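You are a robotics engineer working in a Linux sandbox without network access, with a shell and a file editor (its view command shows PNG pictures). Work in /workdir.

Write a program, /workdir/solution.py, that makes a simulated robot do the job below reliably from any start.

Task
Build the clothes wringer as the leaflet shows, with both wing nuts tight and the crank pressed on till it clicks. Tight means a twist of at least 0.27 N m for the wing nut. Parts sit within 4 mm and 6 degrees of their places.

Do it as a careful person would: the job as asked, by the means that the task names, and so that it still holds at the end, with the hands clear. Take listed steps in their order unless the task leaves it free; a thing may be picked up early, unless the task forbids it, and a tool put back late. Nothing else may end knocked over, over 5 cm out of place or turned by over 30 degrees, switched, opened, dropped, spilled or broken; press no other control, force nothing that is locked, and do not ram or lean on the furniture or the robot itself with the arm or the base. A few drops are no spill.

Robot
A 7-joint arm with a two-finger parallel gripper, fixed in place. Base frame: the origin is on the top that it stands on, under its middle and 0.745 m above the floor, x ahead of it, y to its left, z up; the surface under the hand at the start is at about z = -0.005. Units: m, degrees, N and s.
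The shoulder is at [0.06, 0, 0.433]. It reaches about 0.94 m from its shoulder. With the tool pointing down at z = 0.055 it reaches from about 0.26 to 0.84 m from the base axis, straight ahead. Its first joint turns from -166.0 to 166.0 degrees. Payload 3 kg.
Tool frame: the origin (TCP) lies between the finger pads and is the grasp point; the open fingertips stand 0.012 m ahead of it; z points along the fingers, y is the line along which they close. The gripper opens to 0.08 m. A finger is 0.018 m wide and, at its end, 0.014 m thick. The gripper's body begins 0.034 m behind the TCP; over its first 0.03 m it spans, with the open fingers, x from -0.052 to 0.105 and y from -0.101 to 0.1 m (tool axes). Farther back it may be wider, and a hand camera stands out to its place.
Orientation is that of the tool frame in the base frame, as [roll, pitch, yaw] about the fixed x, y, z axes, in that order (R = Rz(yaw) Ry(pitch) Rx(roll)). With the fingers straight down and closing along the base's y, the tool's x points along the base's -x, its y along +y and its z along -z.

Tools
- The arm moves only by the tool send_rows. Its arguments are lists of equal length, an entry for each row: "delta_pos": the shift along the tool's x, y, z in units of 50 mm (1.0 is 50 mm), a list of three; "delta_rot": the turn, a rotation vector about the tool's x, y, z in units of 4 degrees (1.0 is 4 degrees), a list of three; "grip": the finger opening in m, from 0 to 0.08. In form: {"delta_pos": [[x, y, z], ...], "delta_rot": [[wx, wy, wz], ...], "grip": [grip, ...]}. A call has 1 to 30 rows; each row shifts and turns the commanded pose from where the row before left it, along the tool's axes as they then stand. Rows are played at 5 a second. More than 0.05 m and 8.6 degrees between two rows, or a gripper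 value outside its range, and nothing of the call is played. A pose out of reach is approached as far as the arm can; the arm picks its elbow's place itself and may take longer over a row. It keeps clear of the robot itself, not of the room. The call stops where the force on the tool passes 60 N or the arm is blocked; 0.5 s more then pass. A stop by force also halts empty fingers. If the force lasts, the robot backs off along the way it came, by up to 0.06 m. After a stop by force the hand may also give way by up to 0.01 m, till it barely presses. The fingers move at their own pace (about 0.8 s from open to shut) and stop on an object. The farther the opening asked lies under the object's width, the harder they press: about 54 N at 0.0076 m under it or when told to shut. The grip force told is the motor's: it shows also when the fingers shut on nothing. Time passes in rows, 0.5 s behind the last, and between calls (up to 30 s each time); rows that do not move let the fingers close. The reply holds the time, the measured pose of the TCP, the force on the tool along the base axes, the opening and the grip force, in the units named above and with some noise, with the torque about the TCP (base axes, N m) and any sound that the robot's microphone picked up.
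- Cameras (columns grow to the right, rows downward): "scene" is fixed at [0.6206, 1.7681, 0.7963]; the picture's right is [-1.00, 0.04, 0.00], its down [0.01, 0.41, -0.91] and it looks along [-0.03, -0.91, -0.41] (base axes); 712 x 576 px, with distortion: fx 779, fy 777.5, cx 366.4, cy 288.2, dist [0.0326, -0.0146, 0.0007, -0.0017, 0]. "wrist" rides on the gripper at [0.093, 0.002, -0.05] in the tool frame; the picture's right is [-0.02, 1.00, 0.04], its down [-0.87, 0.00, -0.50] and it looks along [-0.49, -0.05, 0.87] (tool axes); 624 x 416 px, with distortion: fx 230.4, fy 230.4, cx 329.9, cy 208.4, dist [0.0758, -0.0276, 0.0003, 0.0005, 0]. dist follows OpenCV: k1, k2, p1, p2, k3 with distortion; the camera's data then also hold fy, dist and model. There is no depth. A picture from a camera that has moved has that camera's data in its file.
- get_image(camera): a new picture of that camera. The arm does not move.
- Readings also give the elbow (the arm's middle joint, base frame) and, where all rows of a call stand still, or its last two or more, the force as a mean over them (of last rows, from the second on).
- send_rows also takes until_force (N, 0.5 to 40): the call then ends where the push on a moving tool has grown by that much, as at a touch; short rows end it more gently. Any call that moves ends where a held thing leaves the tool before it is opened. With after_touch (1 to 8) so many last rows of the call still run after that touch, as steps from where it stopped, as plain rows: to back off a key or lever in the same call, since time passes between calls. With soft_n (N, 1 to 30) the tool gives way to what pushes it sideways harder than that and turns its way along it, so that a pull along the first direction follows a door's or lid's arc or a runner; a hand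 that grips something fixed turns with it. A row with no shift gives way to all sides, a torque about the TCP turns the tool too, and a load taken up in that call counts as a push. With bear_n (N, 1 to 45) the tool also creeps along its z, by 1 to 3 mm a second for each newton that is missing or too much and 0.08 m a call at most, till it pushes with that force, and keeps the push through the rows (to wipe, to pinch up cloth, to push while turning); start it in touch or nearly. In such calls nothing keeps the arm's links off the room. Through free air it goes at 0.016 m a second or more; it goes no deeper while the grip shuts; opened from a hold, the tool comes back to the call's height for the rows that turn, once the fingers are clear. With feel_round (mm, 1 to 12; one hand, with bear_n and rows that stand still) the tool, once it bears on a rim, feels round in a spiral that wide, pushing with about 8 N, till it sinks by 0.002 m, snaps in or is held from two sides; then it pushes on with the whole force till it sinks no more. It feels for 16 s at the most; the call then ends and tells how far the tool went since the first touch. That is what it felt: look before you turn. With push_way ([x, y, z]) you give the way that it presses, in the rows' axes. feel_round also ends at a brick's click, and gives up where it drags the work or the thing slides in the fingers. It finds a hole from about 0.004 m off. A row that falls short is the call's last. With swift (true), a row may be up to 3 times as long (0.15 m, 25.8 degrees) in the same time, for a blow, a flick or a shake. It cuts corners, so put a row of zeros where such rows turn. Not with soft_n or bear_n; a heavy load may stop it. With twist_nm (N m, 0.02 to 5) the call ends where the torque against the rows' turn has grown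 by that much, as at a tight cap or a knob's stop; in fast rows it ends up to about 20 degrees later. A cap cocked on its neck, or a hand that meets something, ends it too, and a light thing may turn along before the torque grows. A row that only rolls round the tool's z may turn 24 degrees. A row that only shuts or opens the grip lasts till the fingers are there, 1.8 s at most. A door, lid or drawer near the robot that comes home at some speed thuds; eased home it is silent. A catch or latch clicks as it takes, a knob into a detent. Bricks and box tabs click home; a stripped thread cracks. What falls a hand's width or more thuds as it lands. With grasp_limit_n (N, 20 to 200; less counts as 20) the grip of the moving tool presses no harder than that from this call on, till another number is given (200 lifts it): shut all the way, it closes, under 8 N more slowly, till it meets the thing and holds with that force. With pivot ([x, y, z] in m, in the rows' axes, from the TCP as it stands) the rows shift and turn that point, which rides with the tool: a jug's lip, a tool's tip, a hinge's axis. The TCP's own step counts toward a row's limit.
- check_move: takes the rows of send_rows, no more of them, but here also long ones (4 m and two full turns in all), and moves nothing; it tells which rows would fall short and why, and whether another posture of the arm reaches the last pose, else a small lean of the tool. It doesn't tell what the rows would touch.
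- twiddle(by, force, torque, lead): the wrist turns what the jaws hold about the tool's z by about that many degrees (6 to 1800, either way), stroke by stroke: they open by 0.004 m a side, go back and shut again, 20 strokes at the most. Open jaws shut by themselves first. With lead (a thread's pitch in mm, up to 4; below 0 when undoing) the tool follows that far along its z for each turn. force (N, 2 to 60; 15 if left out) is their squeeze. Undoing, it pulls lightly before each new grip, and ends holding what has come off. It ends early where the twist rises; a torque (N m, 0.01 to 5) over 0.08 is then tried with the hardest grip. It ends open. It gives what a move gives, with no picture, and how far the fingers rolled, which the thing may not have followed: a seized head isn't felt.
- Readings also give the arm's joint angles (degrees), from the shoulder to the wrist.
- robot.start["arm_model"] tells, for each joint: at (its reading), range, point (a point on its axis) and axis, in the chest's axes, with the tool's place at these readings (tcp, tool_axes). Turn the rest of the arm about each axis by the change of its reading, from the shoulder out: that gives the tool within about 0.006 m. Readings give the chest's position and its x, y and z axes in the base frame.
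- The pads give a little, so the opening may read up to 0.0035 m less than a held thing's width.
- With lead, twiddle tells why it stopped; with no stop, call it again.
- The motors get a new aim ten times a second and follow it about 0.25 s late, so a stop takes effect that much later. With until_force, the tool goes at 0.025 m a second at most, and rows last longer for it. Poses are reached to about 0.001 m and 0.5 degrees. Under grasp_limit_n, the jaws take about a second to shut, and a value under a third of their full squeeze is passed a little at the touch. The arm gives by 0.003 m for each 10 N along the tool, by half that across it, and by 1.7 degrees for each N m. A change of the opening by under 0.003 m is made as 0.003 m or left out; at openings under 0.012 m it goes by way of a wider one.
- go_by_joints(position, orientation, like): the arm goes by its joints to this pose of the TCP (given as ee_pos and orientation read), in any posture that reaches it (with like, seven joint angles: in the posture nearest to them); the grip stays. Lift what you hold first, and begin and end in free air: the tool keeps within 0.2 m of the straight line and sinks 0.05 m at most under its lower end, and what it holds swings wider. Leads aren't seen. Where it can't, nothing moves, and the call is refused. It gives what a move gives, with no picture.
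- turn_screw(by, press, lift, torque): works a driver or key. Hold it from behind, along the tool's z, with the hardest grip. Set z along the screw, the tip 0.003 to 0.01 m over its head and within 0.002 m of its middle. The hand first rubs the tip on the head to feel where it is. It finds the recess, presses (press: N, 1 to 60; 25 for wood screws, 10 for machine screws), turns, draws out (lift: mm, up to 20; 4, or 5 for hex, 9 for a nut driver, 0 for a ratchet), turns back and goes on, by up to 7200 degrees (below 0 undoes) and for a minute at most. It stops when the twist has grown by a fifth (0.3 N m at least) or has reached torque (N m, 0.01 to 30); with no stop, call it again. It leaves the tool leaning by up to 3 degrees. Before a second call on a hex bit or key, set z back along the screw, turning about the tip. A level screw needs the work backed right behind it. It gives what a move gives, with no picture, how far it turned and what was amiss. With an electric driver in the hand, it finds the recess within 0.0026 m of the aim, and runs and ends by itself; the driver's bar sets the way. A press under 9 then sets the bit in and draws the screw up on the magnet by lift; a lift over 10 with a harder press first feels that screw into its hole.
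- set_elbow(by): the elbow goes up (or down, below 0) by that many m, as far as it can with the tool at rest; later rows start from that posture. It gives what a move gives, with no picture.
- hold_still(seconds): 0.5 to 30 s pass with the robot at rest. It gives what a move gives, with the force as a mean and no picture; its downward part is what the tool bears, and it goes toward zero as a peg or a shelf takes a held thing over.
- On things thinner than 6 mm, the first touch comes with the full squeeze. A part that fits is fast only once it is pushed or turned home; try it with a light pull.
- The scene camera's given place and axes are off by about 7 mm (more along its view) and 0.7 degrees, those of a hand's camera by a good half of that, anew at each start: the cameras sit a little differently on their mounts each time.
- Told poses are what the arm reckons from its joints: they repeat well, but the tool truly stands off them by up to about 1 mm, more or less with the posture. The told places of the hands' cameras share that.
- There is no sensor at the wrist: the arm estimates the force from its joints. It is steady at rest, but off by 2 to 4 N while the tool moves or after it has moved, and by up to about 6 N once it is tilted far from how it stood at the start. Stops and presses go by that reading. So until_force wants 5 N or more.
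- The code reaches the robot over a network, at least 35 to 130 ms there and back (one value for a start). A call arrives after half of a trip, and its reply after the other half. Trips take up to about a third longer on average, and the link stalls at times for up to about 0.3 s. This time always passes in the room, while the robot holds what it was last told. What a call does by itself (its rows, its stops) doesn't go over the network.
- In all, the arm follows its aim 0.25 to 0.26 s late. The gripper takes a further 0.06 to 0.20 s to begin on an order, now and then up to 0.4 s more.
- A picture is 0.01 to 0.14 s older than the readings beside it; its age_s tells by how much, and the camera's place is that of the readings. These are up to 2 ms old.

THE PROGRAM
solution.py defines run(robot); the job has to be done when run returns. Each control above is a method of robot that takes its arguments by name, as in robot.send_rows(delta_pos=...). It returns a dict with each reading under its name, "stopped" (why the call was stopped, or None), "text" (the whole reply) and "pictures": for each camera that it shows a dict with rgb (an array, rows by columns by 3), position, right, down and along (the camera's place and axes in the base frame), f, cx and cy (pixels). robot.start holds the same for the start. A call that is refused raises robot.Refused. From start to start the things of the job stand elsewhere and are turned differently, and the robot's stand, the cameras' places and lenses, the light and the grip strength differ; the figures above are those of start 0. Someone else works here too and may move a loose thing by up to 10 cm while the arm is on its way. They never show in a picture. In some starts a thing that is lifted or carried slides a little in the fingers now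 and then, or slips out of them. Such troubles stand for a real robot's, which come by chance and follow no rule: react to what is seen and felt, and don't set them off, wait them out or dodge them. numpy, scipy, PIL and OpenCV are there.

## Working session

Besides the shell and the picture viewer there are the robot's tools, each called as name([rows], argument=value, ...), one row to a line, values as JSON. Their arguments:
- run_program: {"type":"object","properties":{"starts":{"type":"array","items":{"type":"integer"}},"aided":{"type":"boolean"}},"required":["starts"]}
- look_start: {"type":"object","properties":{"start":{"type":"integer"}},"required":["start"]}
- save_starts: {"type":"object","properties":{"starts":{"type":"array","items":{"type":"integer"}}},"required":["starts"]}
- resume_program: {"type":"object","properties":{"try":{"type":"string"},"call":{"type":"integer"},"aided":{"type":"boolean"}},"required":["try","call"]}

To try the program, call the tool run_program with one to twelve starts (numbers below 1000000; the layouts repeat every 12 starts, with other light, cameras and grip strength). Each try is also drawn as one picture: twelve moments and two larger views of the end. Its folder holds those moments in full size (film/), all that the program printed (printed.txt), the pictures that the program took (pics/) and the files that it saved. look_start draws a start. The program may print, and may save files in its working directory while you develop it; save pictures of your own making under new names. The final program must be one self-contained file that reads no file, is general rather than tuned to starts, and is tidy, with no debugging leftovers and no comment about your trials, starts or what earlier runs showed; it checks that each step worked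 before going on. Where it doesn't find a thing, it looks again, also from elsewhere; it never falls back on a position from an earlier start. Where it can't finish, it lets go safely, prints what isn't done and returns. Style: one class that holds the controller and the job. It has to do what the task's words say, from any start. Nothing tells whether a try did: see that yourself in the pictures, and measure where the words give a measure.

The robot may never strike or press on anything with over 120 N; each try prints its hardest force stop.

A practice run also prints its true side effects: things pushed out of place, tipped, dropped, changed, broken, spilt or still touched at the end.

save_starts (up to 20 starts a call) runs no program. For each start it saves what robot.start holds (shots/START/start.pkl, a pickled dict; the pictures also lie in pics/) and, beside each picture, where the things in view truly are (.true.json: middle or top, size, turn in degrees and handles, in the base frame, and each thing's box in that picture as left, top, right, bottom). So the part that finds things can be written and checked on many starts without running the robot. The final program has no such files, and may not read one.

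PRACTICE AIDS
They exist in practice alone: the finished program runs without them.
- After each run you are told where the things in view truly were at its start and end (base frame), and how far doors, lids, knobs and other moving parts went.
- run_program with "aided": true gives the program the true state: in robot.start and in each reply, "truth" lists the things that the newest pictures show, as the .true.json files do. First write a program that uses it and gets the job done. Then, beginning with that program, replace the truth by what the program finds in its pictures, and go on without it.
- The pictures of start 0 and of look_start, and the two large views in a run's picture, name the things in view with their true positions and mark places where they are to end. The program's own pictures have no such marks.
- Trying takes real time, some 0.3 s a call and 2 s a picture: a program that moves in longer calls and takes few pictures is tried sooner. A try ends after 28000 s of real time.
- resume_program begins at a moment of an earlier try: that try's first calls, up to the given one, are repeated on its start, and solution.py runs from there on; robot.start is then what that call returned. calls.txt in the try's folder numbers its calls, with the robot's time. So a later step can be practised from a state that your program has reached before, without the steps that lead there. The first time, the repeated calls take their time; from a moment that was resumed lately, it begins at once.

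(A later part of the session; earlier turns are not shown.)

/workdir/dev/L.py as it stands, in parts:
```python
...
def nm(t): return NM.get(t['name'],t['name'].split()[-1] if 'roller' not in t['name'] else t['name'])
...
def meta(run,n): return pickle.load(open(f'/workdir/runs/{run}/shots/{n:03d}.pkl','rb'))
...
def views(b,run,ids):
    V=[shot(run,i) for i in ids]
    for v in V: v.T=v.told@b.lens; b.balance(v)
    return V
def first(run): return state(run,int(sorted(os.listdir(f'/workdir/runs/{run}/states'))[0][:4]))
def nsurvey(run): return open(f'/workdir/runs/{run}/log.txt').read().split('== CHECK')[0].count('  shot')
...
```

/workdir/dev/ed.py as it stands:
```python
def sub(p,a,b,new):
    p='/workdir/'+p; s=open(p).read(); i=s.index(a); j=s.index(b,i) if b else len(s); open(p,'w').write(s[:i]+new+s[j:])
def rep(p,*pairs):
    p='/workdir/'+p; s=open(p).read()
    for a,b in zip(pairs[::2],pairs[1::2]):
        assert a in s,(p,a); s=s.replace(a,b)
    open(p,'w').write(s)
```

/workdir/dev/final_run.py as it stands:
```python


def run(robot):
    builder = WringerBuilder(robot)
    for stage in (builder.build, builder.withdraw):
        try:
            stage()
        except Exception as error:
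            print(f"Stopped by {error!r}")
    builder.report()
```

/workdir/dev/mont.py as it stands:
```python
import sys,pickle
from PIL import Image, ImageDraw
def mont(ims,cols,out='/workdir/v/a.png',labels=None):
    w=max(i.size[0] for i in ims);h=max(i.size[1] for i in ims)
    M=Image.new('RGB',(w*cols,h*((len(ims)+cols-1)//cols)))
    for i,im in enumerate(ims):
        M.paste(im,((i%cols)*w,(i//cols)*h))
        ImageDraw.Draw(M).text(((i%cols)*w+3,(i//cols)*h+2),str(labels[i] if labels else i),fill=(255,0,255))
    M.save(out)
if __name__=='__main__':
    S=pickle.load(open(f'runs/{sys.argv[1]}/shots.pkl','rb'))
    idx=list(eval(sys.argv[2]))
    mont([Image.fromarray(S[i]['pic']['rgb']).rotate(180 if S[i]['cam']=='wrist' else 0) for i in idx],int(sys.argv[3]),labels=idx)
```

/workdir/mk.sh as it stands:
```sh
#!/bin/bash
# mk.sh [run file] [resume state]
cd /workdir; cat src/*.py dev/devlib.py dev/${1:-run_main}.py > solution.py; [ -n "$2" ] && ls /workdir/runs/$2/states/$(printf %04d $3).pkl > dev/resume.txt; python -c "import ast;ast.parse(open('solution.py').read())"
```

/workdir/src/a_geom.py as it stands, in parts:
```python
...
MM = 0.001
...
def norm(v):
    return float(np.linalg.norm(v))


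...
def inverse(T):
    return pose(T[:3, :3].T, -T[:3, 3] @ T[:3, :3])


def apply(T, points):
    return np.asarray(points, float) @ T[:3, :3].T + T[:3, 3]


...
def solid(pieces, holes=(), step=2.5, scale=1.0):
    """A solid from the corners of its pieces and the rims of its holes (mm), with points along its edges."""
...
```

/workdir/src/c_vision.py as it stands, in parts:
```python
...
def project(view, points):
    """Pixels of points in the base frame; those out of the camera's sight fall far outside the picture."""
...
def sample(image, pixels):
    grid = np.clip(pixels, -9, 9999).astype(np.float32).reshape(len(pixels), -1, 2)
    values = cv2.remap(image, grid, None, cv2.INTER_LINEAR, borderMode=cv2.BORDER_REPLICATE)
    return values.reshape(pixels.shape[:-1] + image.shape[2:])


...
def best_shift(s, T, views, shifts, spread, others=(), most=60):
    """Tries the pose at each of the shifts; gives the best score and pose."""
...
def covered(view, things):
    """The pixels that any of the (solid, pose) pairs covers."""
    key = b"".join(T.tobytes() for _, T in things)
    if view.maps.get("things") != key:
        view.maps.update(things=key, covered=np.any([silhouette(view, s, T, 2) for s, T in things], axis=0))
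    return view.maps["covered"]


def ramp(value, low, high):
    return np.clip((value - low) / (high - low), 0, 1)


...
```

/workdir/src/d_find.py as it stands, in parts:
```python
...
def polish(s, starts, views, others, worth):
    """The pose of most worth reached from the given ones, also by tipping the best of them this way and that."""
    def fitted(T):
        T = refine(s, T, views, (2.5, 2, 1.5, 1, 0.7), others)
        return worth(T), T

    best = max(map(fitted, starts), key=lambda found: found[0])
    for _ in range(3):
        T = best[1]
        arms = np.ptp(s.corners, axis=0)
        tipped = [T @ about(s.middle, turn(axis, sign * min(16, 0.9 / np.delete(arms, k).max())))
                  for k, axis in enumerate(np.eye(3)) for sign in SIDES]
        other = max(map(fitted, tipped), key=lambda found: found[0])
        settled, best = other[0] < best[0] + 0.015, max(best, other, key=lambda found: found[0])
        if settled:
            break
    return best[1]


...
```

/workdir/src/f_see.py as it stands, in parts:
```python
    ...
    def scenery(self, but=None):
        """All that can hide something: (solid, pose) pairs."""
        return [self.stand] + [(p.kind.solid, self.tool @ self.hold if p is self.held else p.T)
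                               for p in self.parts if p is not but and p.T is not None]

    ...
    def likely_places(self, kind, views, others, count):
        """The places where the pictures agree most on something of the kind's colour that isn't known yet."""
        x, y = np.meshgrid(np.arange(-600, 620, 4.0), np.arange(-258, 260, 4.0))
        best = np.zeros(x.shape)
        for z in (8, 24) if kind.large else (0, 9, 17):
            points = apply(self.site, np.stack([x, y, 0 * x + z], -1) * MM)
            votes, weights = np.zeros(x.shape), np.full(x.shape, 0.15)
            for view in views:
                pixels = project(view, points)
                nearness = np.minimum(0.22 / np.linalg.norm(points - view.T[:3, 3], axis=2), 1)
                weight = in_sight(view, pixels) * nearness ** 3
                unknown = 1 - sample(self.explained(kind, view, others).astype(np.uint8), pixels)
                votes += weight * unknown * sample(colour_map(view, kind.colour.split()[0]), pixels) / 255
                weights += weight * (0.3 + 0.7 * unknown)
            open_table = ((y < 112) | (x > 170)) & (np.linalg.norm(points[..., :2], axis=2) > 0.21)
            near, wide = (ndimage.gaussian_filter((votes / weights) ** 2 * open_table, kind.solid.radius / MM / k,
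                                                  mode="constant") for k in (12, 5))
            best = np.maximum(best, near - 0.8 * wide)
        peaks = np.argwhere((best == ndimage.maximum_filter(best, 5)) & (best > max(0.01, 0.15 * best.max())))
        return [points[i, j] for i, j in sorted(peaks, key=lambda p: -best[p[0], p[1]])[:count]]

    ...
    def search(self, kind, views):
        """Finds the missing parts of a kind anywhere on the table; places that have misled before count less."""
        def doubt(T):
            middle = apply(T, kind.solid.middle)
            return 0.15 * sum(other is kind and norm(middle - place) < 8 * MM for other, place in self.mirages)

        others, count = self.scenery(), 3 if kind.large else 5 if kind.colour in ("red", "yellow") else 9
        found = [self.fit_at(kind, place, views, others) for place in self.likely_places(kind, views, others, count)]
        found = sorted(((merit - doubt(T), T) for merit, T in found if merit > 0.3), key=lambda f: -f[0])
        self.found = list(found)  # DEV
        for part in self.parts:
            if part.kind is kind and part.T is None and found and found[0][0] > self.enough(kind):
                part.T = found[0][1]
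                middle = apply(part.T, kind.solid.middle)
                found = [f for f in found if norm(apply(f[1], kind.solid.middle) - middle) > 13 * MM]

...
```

View /workdir/v/a.png

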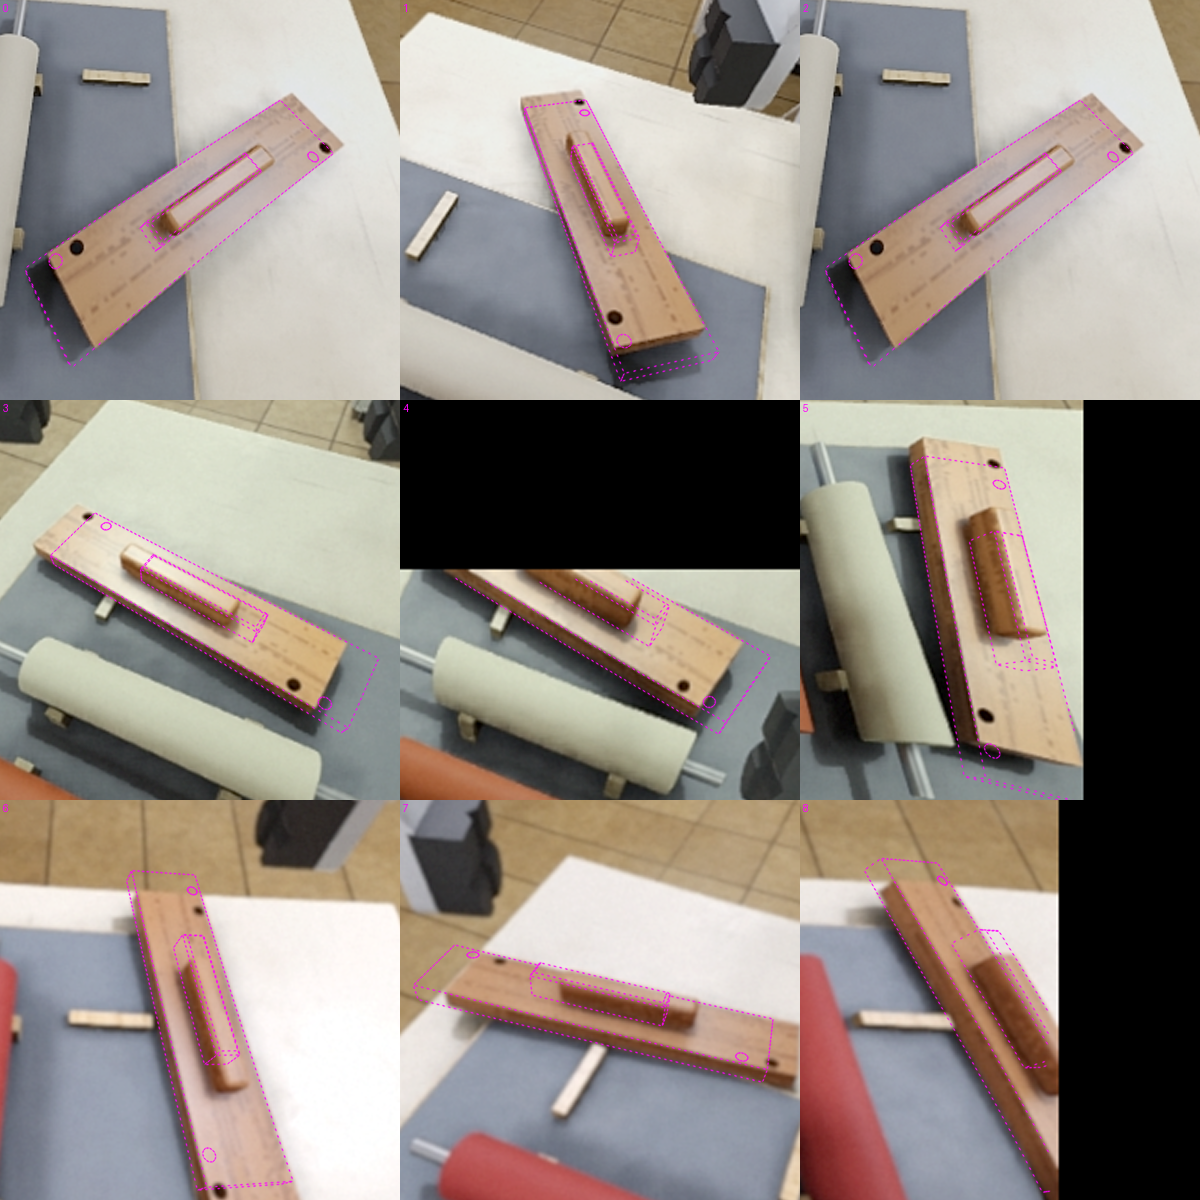

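```bash
cd /workdir && grep -n "def best_shift" -A24 src/c_vision.py; cat > dev/e1.py <<'E'
exec(open('/workdir/dev/ed.py').read())
rep('src/d_find.py','''    """The pose of most worth reached from the given ones, also by tipping the best of them this way and that."""''',
'''    """The pose of most worth reached from the given ones, also by tipping the best of them or sliding it along."""''',
'''        other = max(map(fitted, tipped), key=lambda found: found[0])
''','''        along = np.outer(np.linspace(-0.2, 0.2, 61) * arms.max(), T[:3, arms.argmax()])
        slid = best_shift(s, T, views, along, 2, others, 300)[1]
        other = max(map(fitted, tipped + [slid]), key=lambda found: found[0])
''')
E
python dev/e1.py; cat > dev/t_sv.py <<'E'
from L import *
for run in sys.argv[1:]:
    b=first(run); old=[(p.kind.name,p.T) for p in b.parts]; b.mirages=[]; b.rounds=0
    V=views(b,run,range(1,nsurvey(run)+1))
    for p in b.parts: p.T=None
    t=time.time(); ms=[]
    for kind in b.kinds.values():
        b.search(kind,V); ms.append(kind.name[:3]+':'+'/'.join(f'{f[0]:.2f}'[1:] for f in b.found[:kind.count+1]))
    tr=[x for i in range(1,nsurvey(run)+1) for x in meta(run,i)['truth'] or []]
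    out=[]
    for p in b.parts:
        if p.T is None: out.append('MISSING '+p.kind.name); continue
        c=apply(p.T,p.kind.solid.middle)
        d=min([norm((c-np.array(x['centre']))[:2]) for x in tr if nm(x)==p.kind.name] or [0])
        d2=min([norm(c-apply(T,p.kind.solid.middle)) for n,T in old if n==p.kind.name and T is not None] or [1])
        if max(d,d2)>.003: out.append(f'{p.kind.name} true{d/MM:.0f} old{d2/MM:.0f}')
    print(run,round(time.time()-t),out,' '.join(ms),flush=True)
E
cd dev; (timeout 560 python t_sv.py 048_start20{0,1,2,3,4,5} & timeout 560 python t_sv.py 048_start{206,207,208,209,210} 047_start87; wait) | cut -c1-260
```

```text
143:def best_shift(s, T, views, shifts, spread, others=(), most=60):
144-    """Tries the pose at each of the shifts; gives the best score and pose."""
145-    total, count = np.zeros(len(shifts)), 6
146-    for view in views:
147-        points, pixels, normals = outline(s.pattern or s, T, view, others)
148-        few = np.linspace(0, len(points) - 1, min(most, len(points))).astype(int)
149-        slopes = (project(view, points[few, None] + np.eye(3) * MM) - pixels[few, None]) / MM
150-        moved = (shifts @ slopes.transpose(1, 0, 2).reshape(3, -1)).reshape(len(shifts), -1, 2)
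151-        total += edge_response(view, pixels[few] + moved, normals[few], spread).sum(1)
152-        count += len(few)
153-    best = int(np.argmax(total))
154-    return total[best] / count, shift(shifts[best]) @ T
155-
156-
157-def grid(reach, step, heights=(0.0,)):
158-    side = np.arange(-(reach // step), reach // step + 1) * step
159-    return np.array([[x, y, z] for x in side for y in side for z in heights if np.hypot(x, y) <= reach])
160-
161-
162-def refine(s, T, views, sigmas=(3, 2, 1.3, 0.9, 0.6), others=(), slack=None):
163-    """Moves a pose until the solid's edges lie on those in the pictures.
164-
165-    slack = (axes, six spreads in mm and degrees) holds the pose near the one given, along and about those axes.
166-    """
167-    axes, spreads = slack or (np.eye(3), (30, 30, 30, 60, 60, 60))
048_start206 79 [] pan:.92/.92 top:.89 bar:.91 dri:.84 she:.02 for:.89/.87 gui:.96/.92/.40 cra:.69 nut:.82/.81 blo:.70/.59/.36 was:.87/.81/.32 spr:.74/.73/.33
048_start200 82 [] pan:.94/.90 top:.90 bar:.79 dri:.81/.38 she:.88 for:.85/.82/.34 gui:.97/.89/.45 cra:.73 nut:.83/.72 blo:.67/.65 was:.79/.71 spr:.75/.69/.51
048_start207 71 [] pan:.92/.91 top:.89/.33 bar:.82/.33 dri:.80/.38 she:.90/.44 for:.84/.81/.35 gui:.98/.96/.39 cra:.73 nut:.82/.75 blo:.65/.56/.32 was:.88/.76/.35 spr:.71/.68/.39
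048_start201 76 [] pan:.95/.89 top:.85/.40 bar:.73/.41 dri:.75 she:.94/.33 for:.83/.81/.36 gui:.99/.90/.37 cra:.72 nut:.77/.69 blo:.62/.59/.37 was:.84/.79/.45 spr:.72/.69/.37
048_start208 79 [] pan:.91/.91 top:.83 bar:.92/.91 dri:.76 she:.94 for:.81/.81/.35 gui:.95/.84/.33 cra:.68 nut:.73/.68 blo:.70/.67/.39 was:.79/.69/.68 spr:.73/.67/.52
048_start202 81 ['bar true1 old15'] pan:.94 top:.90 bar:.84 dri:.78 she:.98/.33 for:.87/.86 gui:.03/.01/.43 cra:.75 nut:.79/.74 blo:.67/.65/.39 was:.87/.87/.83 spr:.75/.75/.37
048_start209 87 [] pan:.93/.93 top:.86 bar:.80 dri:.76 she:.85/.40 for:.82/.81 gui:.98/.94/.34 cra:.71/.30 nut:.63/.63 blo:.71/.68/.33 was:.87/.80/.31 spr:.76/.72/.41
048_start203 79 [] pan:.88/.88 top:.86/.42 bar:.90/.89 dri:.73 she:.96/.49 for:.85/.80/.31 gui:.01/.98/.38 cra:.73 nut:.79/.73 blo:.73/.69/.31 was:.79/.68/.68 spr:.72/.67/.47
048_start210 74 [] pan:.87 top:.88 bar:.88/.41 dri:.82 she:.99/.48 for:.85/.81 gui:.02/.01/.40 cra:.78 nut:.83/.79 blo:.69/.68/.39 was:.92/.85/.32 spr:.74/.74/.32
048_start204 79 [] pan:.91 top:.87/.38 bar:.84/.84 dri:.80/.43 she:.89/.50 for:.84/.81 gui:.97/.85/.39 cra:.62 nut:.77/.73/.31 blo:.75/.66/.33 was:.81/.78/.52 spr:.68/.67/.50
048_start205 65 ['bar true0 old20'] pan:.92/.92 top:.84 bar:.81 dri:.76 she:.95 for:.82/.82/.36 gui:.02/.85/.33 cra:.61 nut:.76/.76 blo:.66/.58/.44 was:.80/.75/.30 spr:.69/.67/.32
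047_start87 75 ['MISSING nut'] pan:.95/.91 top:.85 bar:.85/.38 dri:.78/.42 she:.87 for:.87/.85 gui:.02/.00/.36 cra:.72 nut:.76/.31 blo:.60/.55 was:.86/.81 spr:.74/.73/.48
```

```bash
cd /workdir && cat > dev/e2.py <<'E'
exec(open('/workdir/dev/L.py').read())
run='047_start87'; b=first(run); V=views(b,run,range(1,nsurvey(run)+1)); k=b.kinds['nut']
print([(apply(inverse(b.frame),apply(p.T,p.kind.solid.middle))/MM).round() for p in b.parts if p.kind.name in('nut','shelf')])
for p in b.parts:
    if p.kind.name in ('nut','block','washer','spring'): p.T=None
o=b.scenery()
print([(apply(inverse(b.frame),p)/MM)[:2].round().tolist() for p in b.likely_places(k,V,o,14)])
b.explained=lambda kind,view,others: covered(view,others)
print([(apply(inverse(b.frame),p)/MM)[:2].round().tolist() for p in b.likely_places(k,V,o,14)])
E
python dev/e2.py
```

```text
[array([ 164., -190.,   12.]), array([322., -63.,   7.]), array([ 266., -229.,    0.])]
[[324.0, -62.0], [604.0, -246.0], [604.0, -70.0], [604.0, 18.0], [600.0, -102.0], [600.0, -210.0], [600.0, -154.0], [604.0, 122.0], [604.0, 62.0], [268.0, -234.0], [440.0, -254.0], [-132.0, -254.0], [512.0, -254.0], [-352.0, -254.0]]
[[324.0, -62.0], [604.0, -246.0], [604.0, -70.0], [604.0, 18.0], [600.0, -102.0], [600.0, -210.0], [600.0, -154.0], [604.0, 122.0], [604.0, 62.0], [268.0, -234.0], [440.0, -254.0], [-132.0, -254.0], [512.0, -254.0], [-352.0, -254.0]]
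```

```bash
cd /workdir && cat > dev/e1.py <<'E'
exec(open('/workdir/dev/ed.py').read())
rep('src/f_see.py','''            best = np.maximum(best, near - 0.8 * wide)
''','''            best = np.maximum(best, (near - 0.8 * wide) * (1 - 0.6 * ramp(x, 520, 580)))
''',
'''        """The places where the pictures agree most on something of the kind's colour that isn't known yet."""
''','''        """The places where the pictures agree most on something of the kind's colour that isn't known yet.

        Far from the board the table may end and the floor show, so places there count less.
        """
''',
'''        others, count = self.scenery(), 3 if kind.large else 5 if kind.colour in ("red", "yellow") else 9
''','''        others = self.scenery()
        count = (3 if kind.large else 5 if kind.colour in ("red", "yellow") else 9) * (2 if kind.hunts else 1)
''')
E
python dev/e1.py; python dev/e2.py; ./mk.sh run_main; cat dev/run_main.py
```

```text
[array([ 164., -190.,   12.]), array([322., -63.,   7.]), array([ 266., -229.,    0.])]
[[324.0, -62.0], [268.0, -234.0], [440.0, -254.0], [-132.0, -254.0], [512.0, -254.0], [-352.0, -254.0], [-320.0, -254.0], [-272.0, -254.0], [-236.0, -254.0], [-208.0, -254.0], [408.0, -258.0], [604.0, -246.0], [380.0, -258.0], [-588.0, -246.0]]
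[[324.0, -62.0], [268.0, -234.0], [440.0, -254.0], [-132.0, -254.0], [512.0, -254.0], [-352.0, -254.0], [-320.0, -254.0], [-272.0, -254.0], [-236.0, -254.0], [-208.0, -254.0], [408.0, -258.0], [604.0, -246.0], [380.0, -258.0], [-588.0, -246.0]]
def run(robot):
    b, label = restore(robot)
    try:
        if label is None:
            b.survey()
            log('missing', [p.kind.name for p in b.parts if p.T is None])
        for n, seat in enumerate(b.steps):
            if not seat.done:
                checkpoint(b, n)
                seat.done = b.fit(seat)
                if not seat.done: print('FAILED', n, seat.kind.name); break
        checkpoint(b, 18)
        b.withdraw()
    except Exception:
        log(traceback.format_exc()); print(traceback.format_exc()[-500:])
```

```bash
cd /workdir && ls runs/048_start211/film | head -3; python -c "
from PIL import Image; import glob
f=sorted(glob.glob('runs/048_start211/film/*'))[0]; print(Image.open(f).size)"; grep -n "def backdrop_shape" -A12 src/b_shapes.py; cat > dev/e2.py <<'E'
exec(open('/workdir/dev/L.py').read())
run='048_start200'; b=first(run)
mont([Image.fromarray(v.rgb[::-1,::-1]).resize((312,208)) for v in views(b,run,range(1,15))],4)
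E
python dev/e2.py
```

```text
00_0s.png
01_6s.png
02_6s.png
(640, 400)
116:def backdrop_shape():
117-    """The room that the leaflet and the laundry tub take behind the board, in the frame's axes."""
118-    leaflet = np.vstack([box(-350, 175, 112, 400, -20, -10), box(-350, 175, 260, 400, 269, 270)])
119-    return [leaflet, box(-750, -330, 105, 400, -20, 110)], []
120-
121-
122-def pad_marks(opening):
123-    """Points and directions along the sharp edges of the black finger pads, in tool axes."""
124-    lines = np.array([[(-8.3, 1.5, -6.0), (-8.3, 7, -6.0)], [(-7, 8.35, -6.0), (7, 8.35, -6.0)],
125-                      [(8.3, 9.66, -4), (8.3, 9.66, 6)], [(6.7, 2, 10.67), (6.7, 8.5, 10.67)],
126-                      [(-8.3, 0.07, -5), (-8.3, 0.07, 1)]]) * MM + EY * opening / 2
127-    lines = np.vstack([lines, lines * [1, -1, 1]])
128-    return np.vstack([np.linspace(a, b, 8) for a, b in lines]), np.repeat(unit(lines[:, 1] - lines[:, 0]), 8, 0)
```

```bash
cd /workdir && cat > dev/e2.py <<'E'
exec(open('/workdir/dev/L.py').read())
ims=[Image.open(f'runs/048_start{k}/film/04_17s.png' if os.path.exists(f'runs/048_start{k}/film/04_17s.png') else sorted(glob.glob(f'runs/048_start{k}/film/*'))[4]).convert('RGB') for k in range(200,212)]
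mont([i.resize((400,250)) for i in ims],3)
E
cp v/a.png v/b.png; python dev/e2.py
```

```text
(no output)
```

View /workdir/v/b.png

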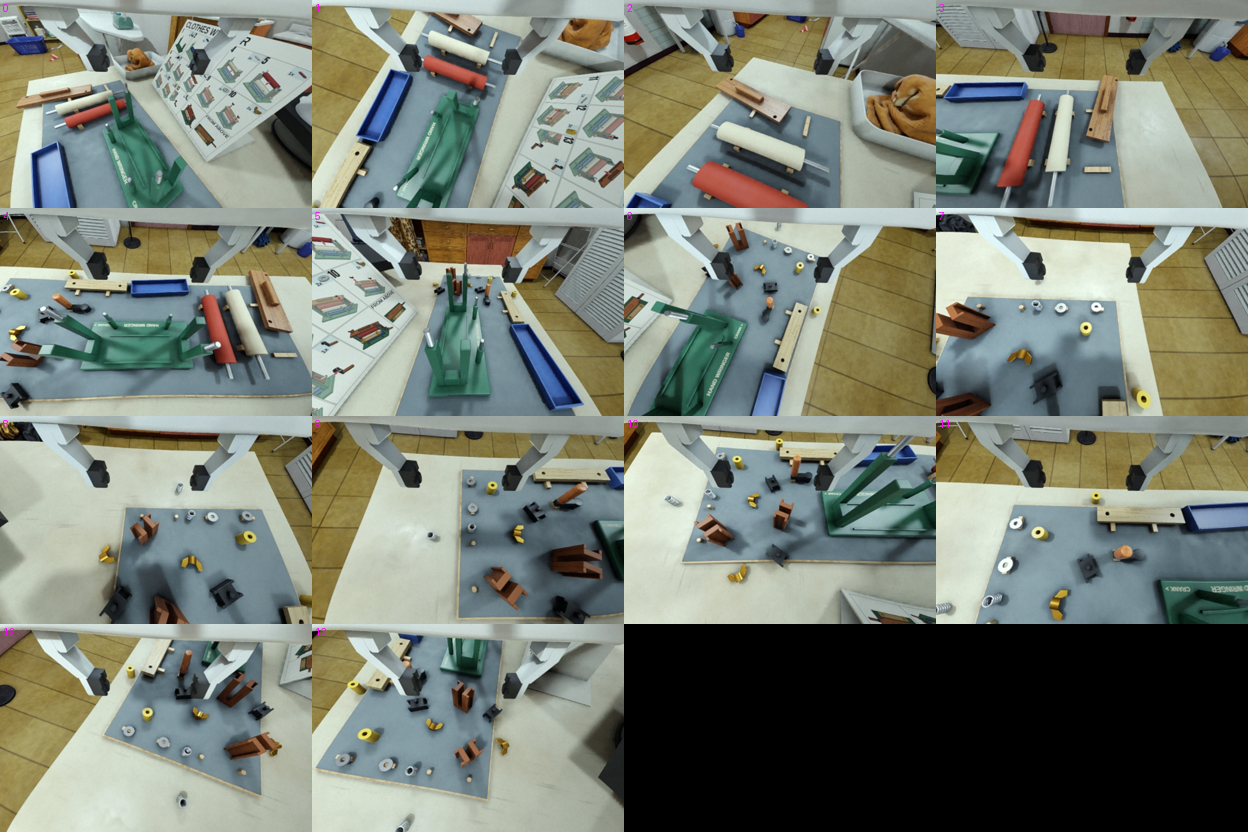

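```bash
cd /workdir && cat > dev/e2.py <<'E'
exec(open('/workdir/dev/L.py').read())
ims=[]
for k in range(200,212):
    run=f'048_start{k}'; b=first(run); v=views(b,run,[1])[0]
    X,S=np.meshgrid(np.arange(-330,170,1.0),np.arange(320,-10,-1.0)); a=np.radians(25)
    P=apply(b.frame,np.stack([X,150+S*np.sin(a),-10+S*np.cos(a)],-1)*MM)
    ims.append(Image.fromarray(sample(v.rgb,project(v,P)).astype(np.uint8)))
mont(ims,3)
E
python dev/e2.py
```

```text
(no output)
```

View /workdir/v/a.png

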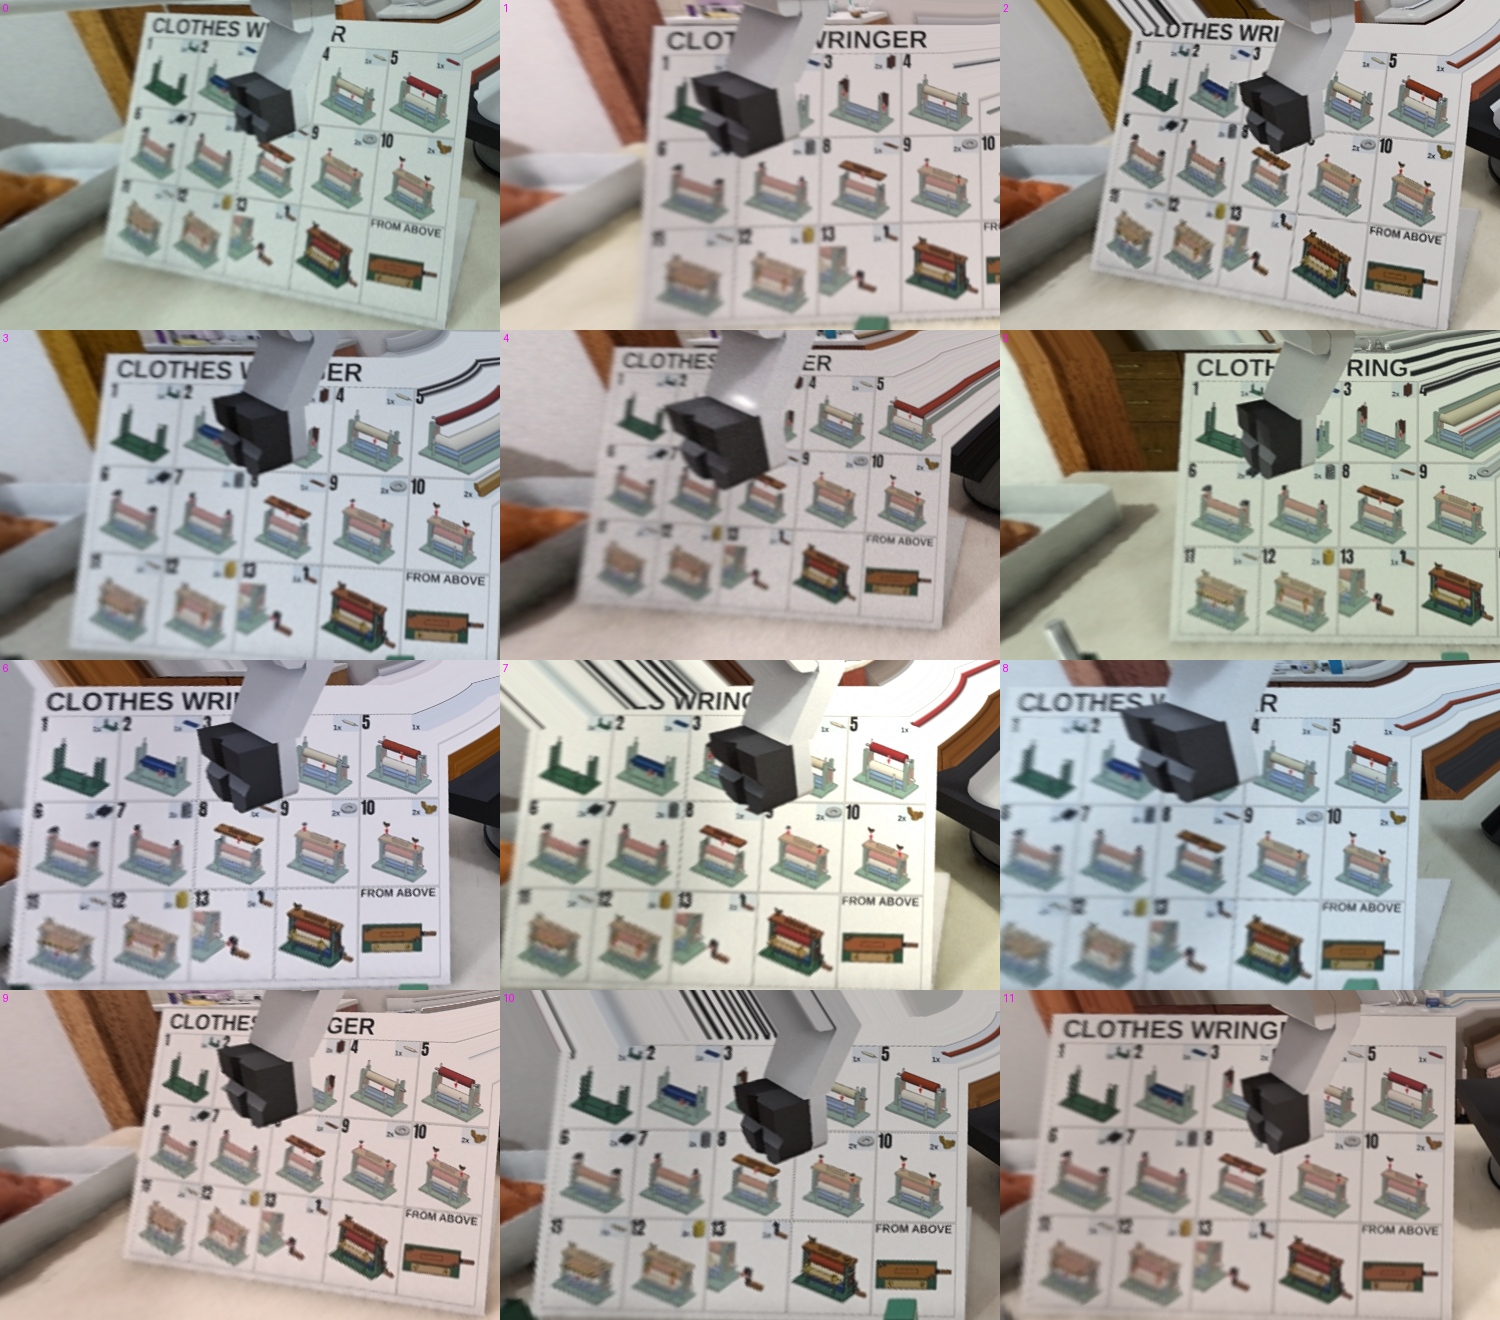

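```bash
cd /workdir && ls && cat mk.sh final.sh && cat dev/ov.sh dev/lg.sh && wc -l src/*
```

```text
bak
dev
final.sh
mk.sh
pics
runs
shots
solution.py
src
start0
v
#!/bin/bash
# mk.sh [run file] [resume state]
cd /workdir; cat src/*.py dev/devlib.py dev/${1:-run_main}.py > solution.py; [ -n "$2" ] && ls /workdir/runs/$2/states/$(printf %04d $3).pkl > dev/resume.txt; python -c "import ast;ast.parse(open('solution.py').read())"
#!/bin/bash
cd /workdir; cat src/*.py dev/final_run.py | grep -v '# DEV$' > solution.py; python -c "import ast;ast.parse(open('solution.py').read())"; grep -n "log(\"\|DEV\|show(" solution.py; wc -l solution.py; awk 'length>130' solution.py | wc -l
#!/bin/bash
# ov.sh RUNNUMBER : one line of events per start
for d in $(ls -d /workdir/runs/$1_start* | sort -V); do echo -n "${d##*_start}: "; grep -E "CHECK|LOST|ASKEW|SHORT|INJECT|SLID|DROP|FAILED|MOVED|NOT SEATED|REPLAN|NO PLAN|NO WAY|missing \['|EXAMINE|TIGHT F|PINCH|Error|crack|Refused" $d/log.txt | sed 's/== CHECK \([0-9]*\) call \([0-9]*\) real \([0-9]*\).*/[\1@\2]/; s/^plan \([a-z]*\).*PINCH/pinch-\1/; s/ASKEW \([a-z]*\).*/ASKEW-\1/; s/SHORT.*/SHORT/; s/DROPPED \([a-z]*\).*/DROP-\1/; s/REPLAN \(.\)[a-z]* \(.\)[a-z]* \(.\).*/R\1\2\3/; s/TAKE FAILED/TF/' | tr '\n' ' ' | python -c "
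import sys,re
t=sys.stdin.read()
print(re.sub(r'\[\d+@\d+\] (?=\[\d)','',t)[:${2:-700}])"; done
#!/bin/bash
# lg.sh RUN [from-pattern] [n] [w]
awk -v p="${2:-.}" '$0~p{f=1} f' /workdir/runs/$1/log.txt | grep -v "  play\|^travel\|review\|^follow\|^snug" | sed 's/^  shot \([0-9]*\).*/s\1/; s/np.float64//g; s/array//g' | cut -c1-${4:-200} | tr '\n' '|' | sed 's/|\([a-zA-Z=][a-zA-Z=]\)/\n\1/g' | head -${3:-50}
   196 src/a_geom.py
   128 src/b_shapes.py
   194 src/b_tkinds.py
   235 src/c_vision.py
   111 src/d_find.py
   161 src/e_arm.py
   315 src/f_see.py
   310 src/g_plan.py
   447 src/h_act.py
  2097 total
```

```bash
cd /workdir && cp -r src bak/src_048 && ./mk.sh run_main && cat dev/run_main.py && cat dev/final_run.py
```

```text
def run(robot):
    b, label = restore(robot)
    try:
        if label is None:
            b.survey()
            log('missing', [p.kind.name for p in b.parts if p.T is None])
        for n, seat in enumerate(b.steps):
            if not seat.done:
                checkpoint(b, n)
                seat.done = b.fit(seat)
                if not seat.done: print('FAILED', n, seat.kind.name); break
        checkpoint(b, 18)
        b.withdraw()
    except Exception:
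        log(traceback.format_exc()); print(traceback.format_exc()[-500:])


def run(robot):
    builder = WringerBuilder(robot)
    for stage in (builder.build, builder.withdraw):
        try:
            stage()
        except Exception as error:
            print(f"Stopped by {error!r}")
    builder.report()
```

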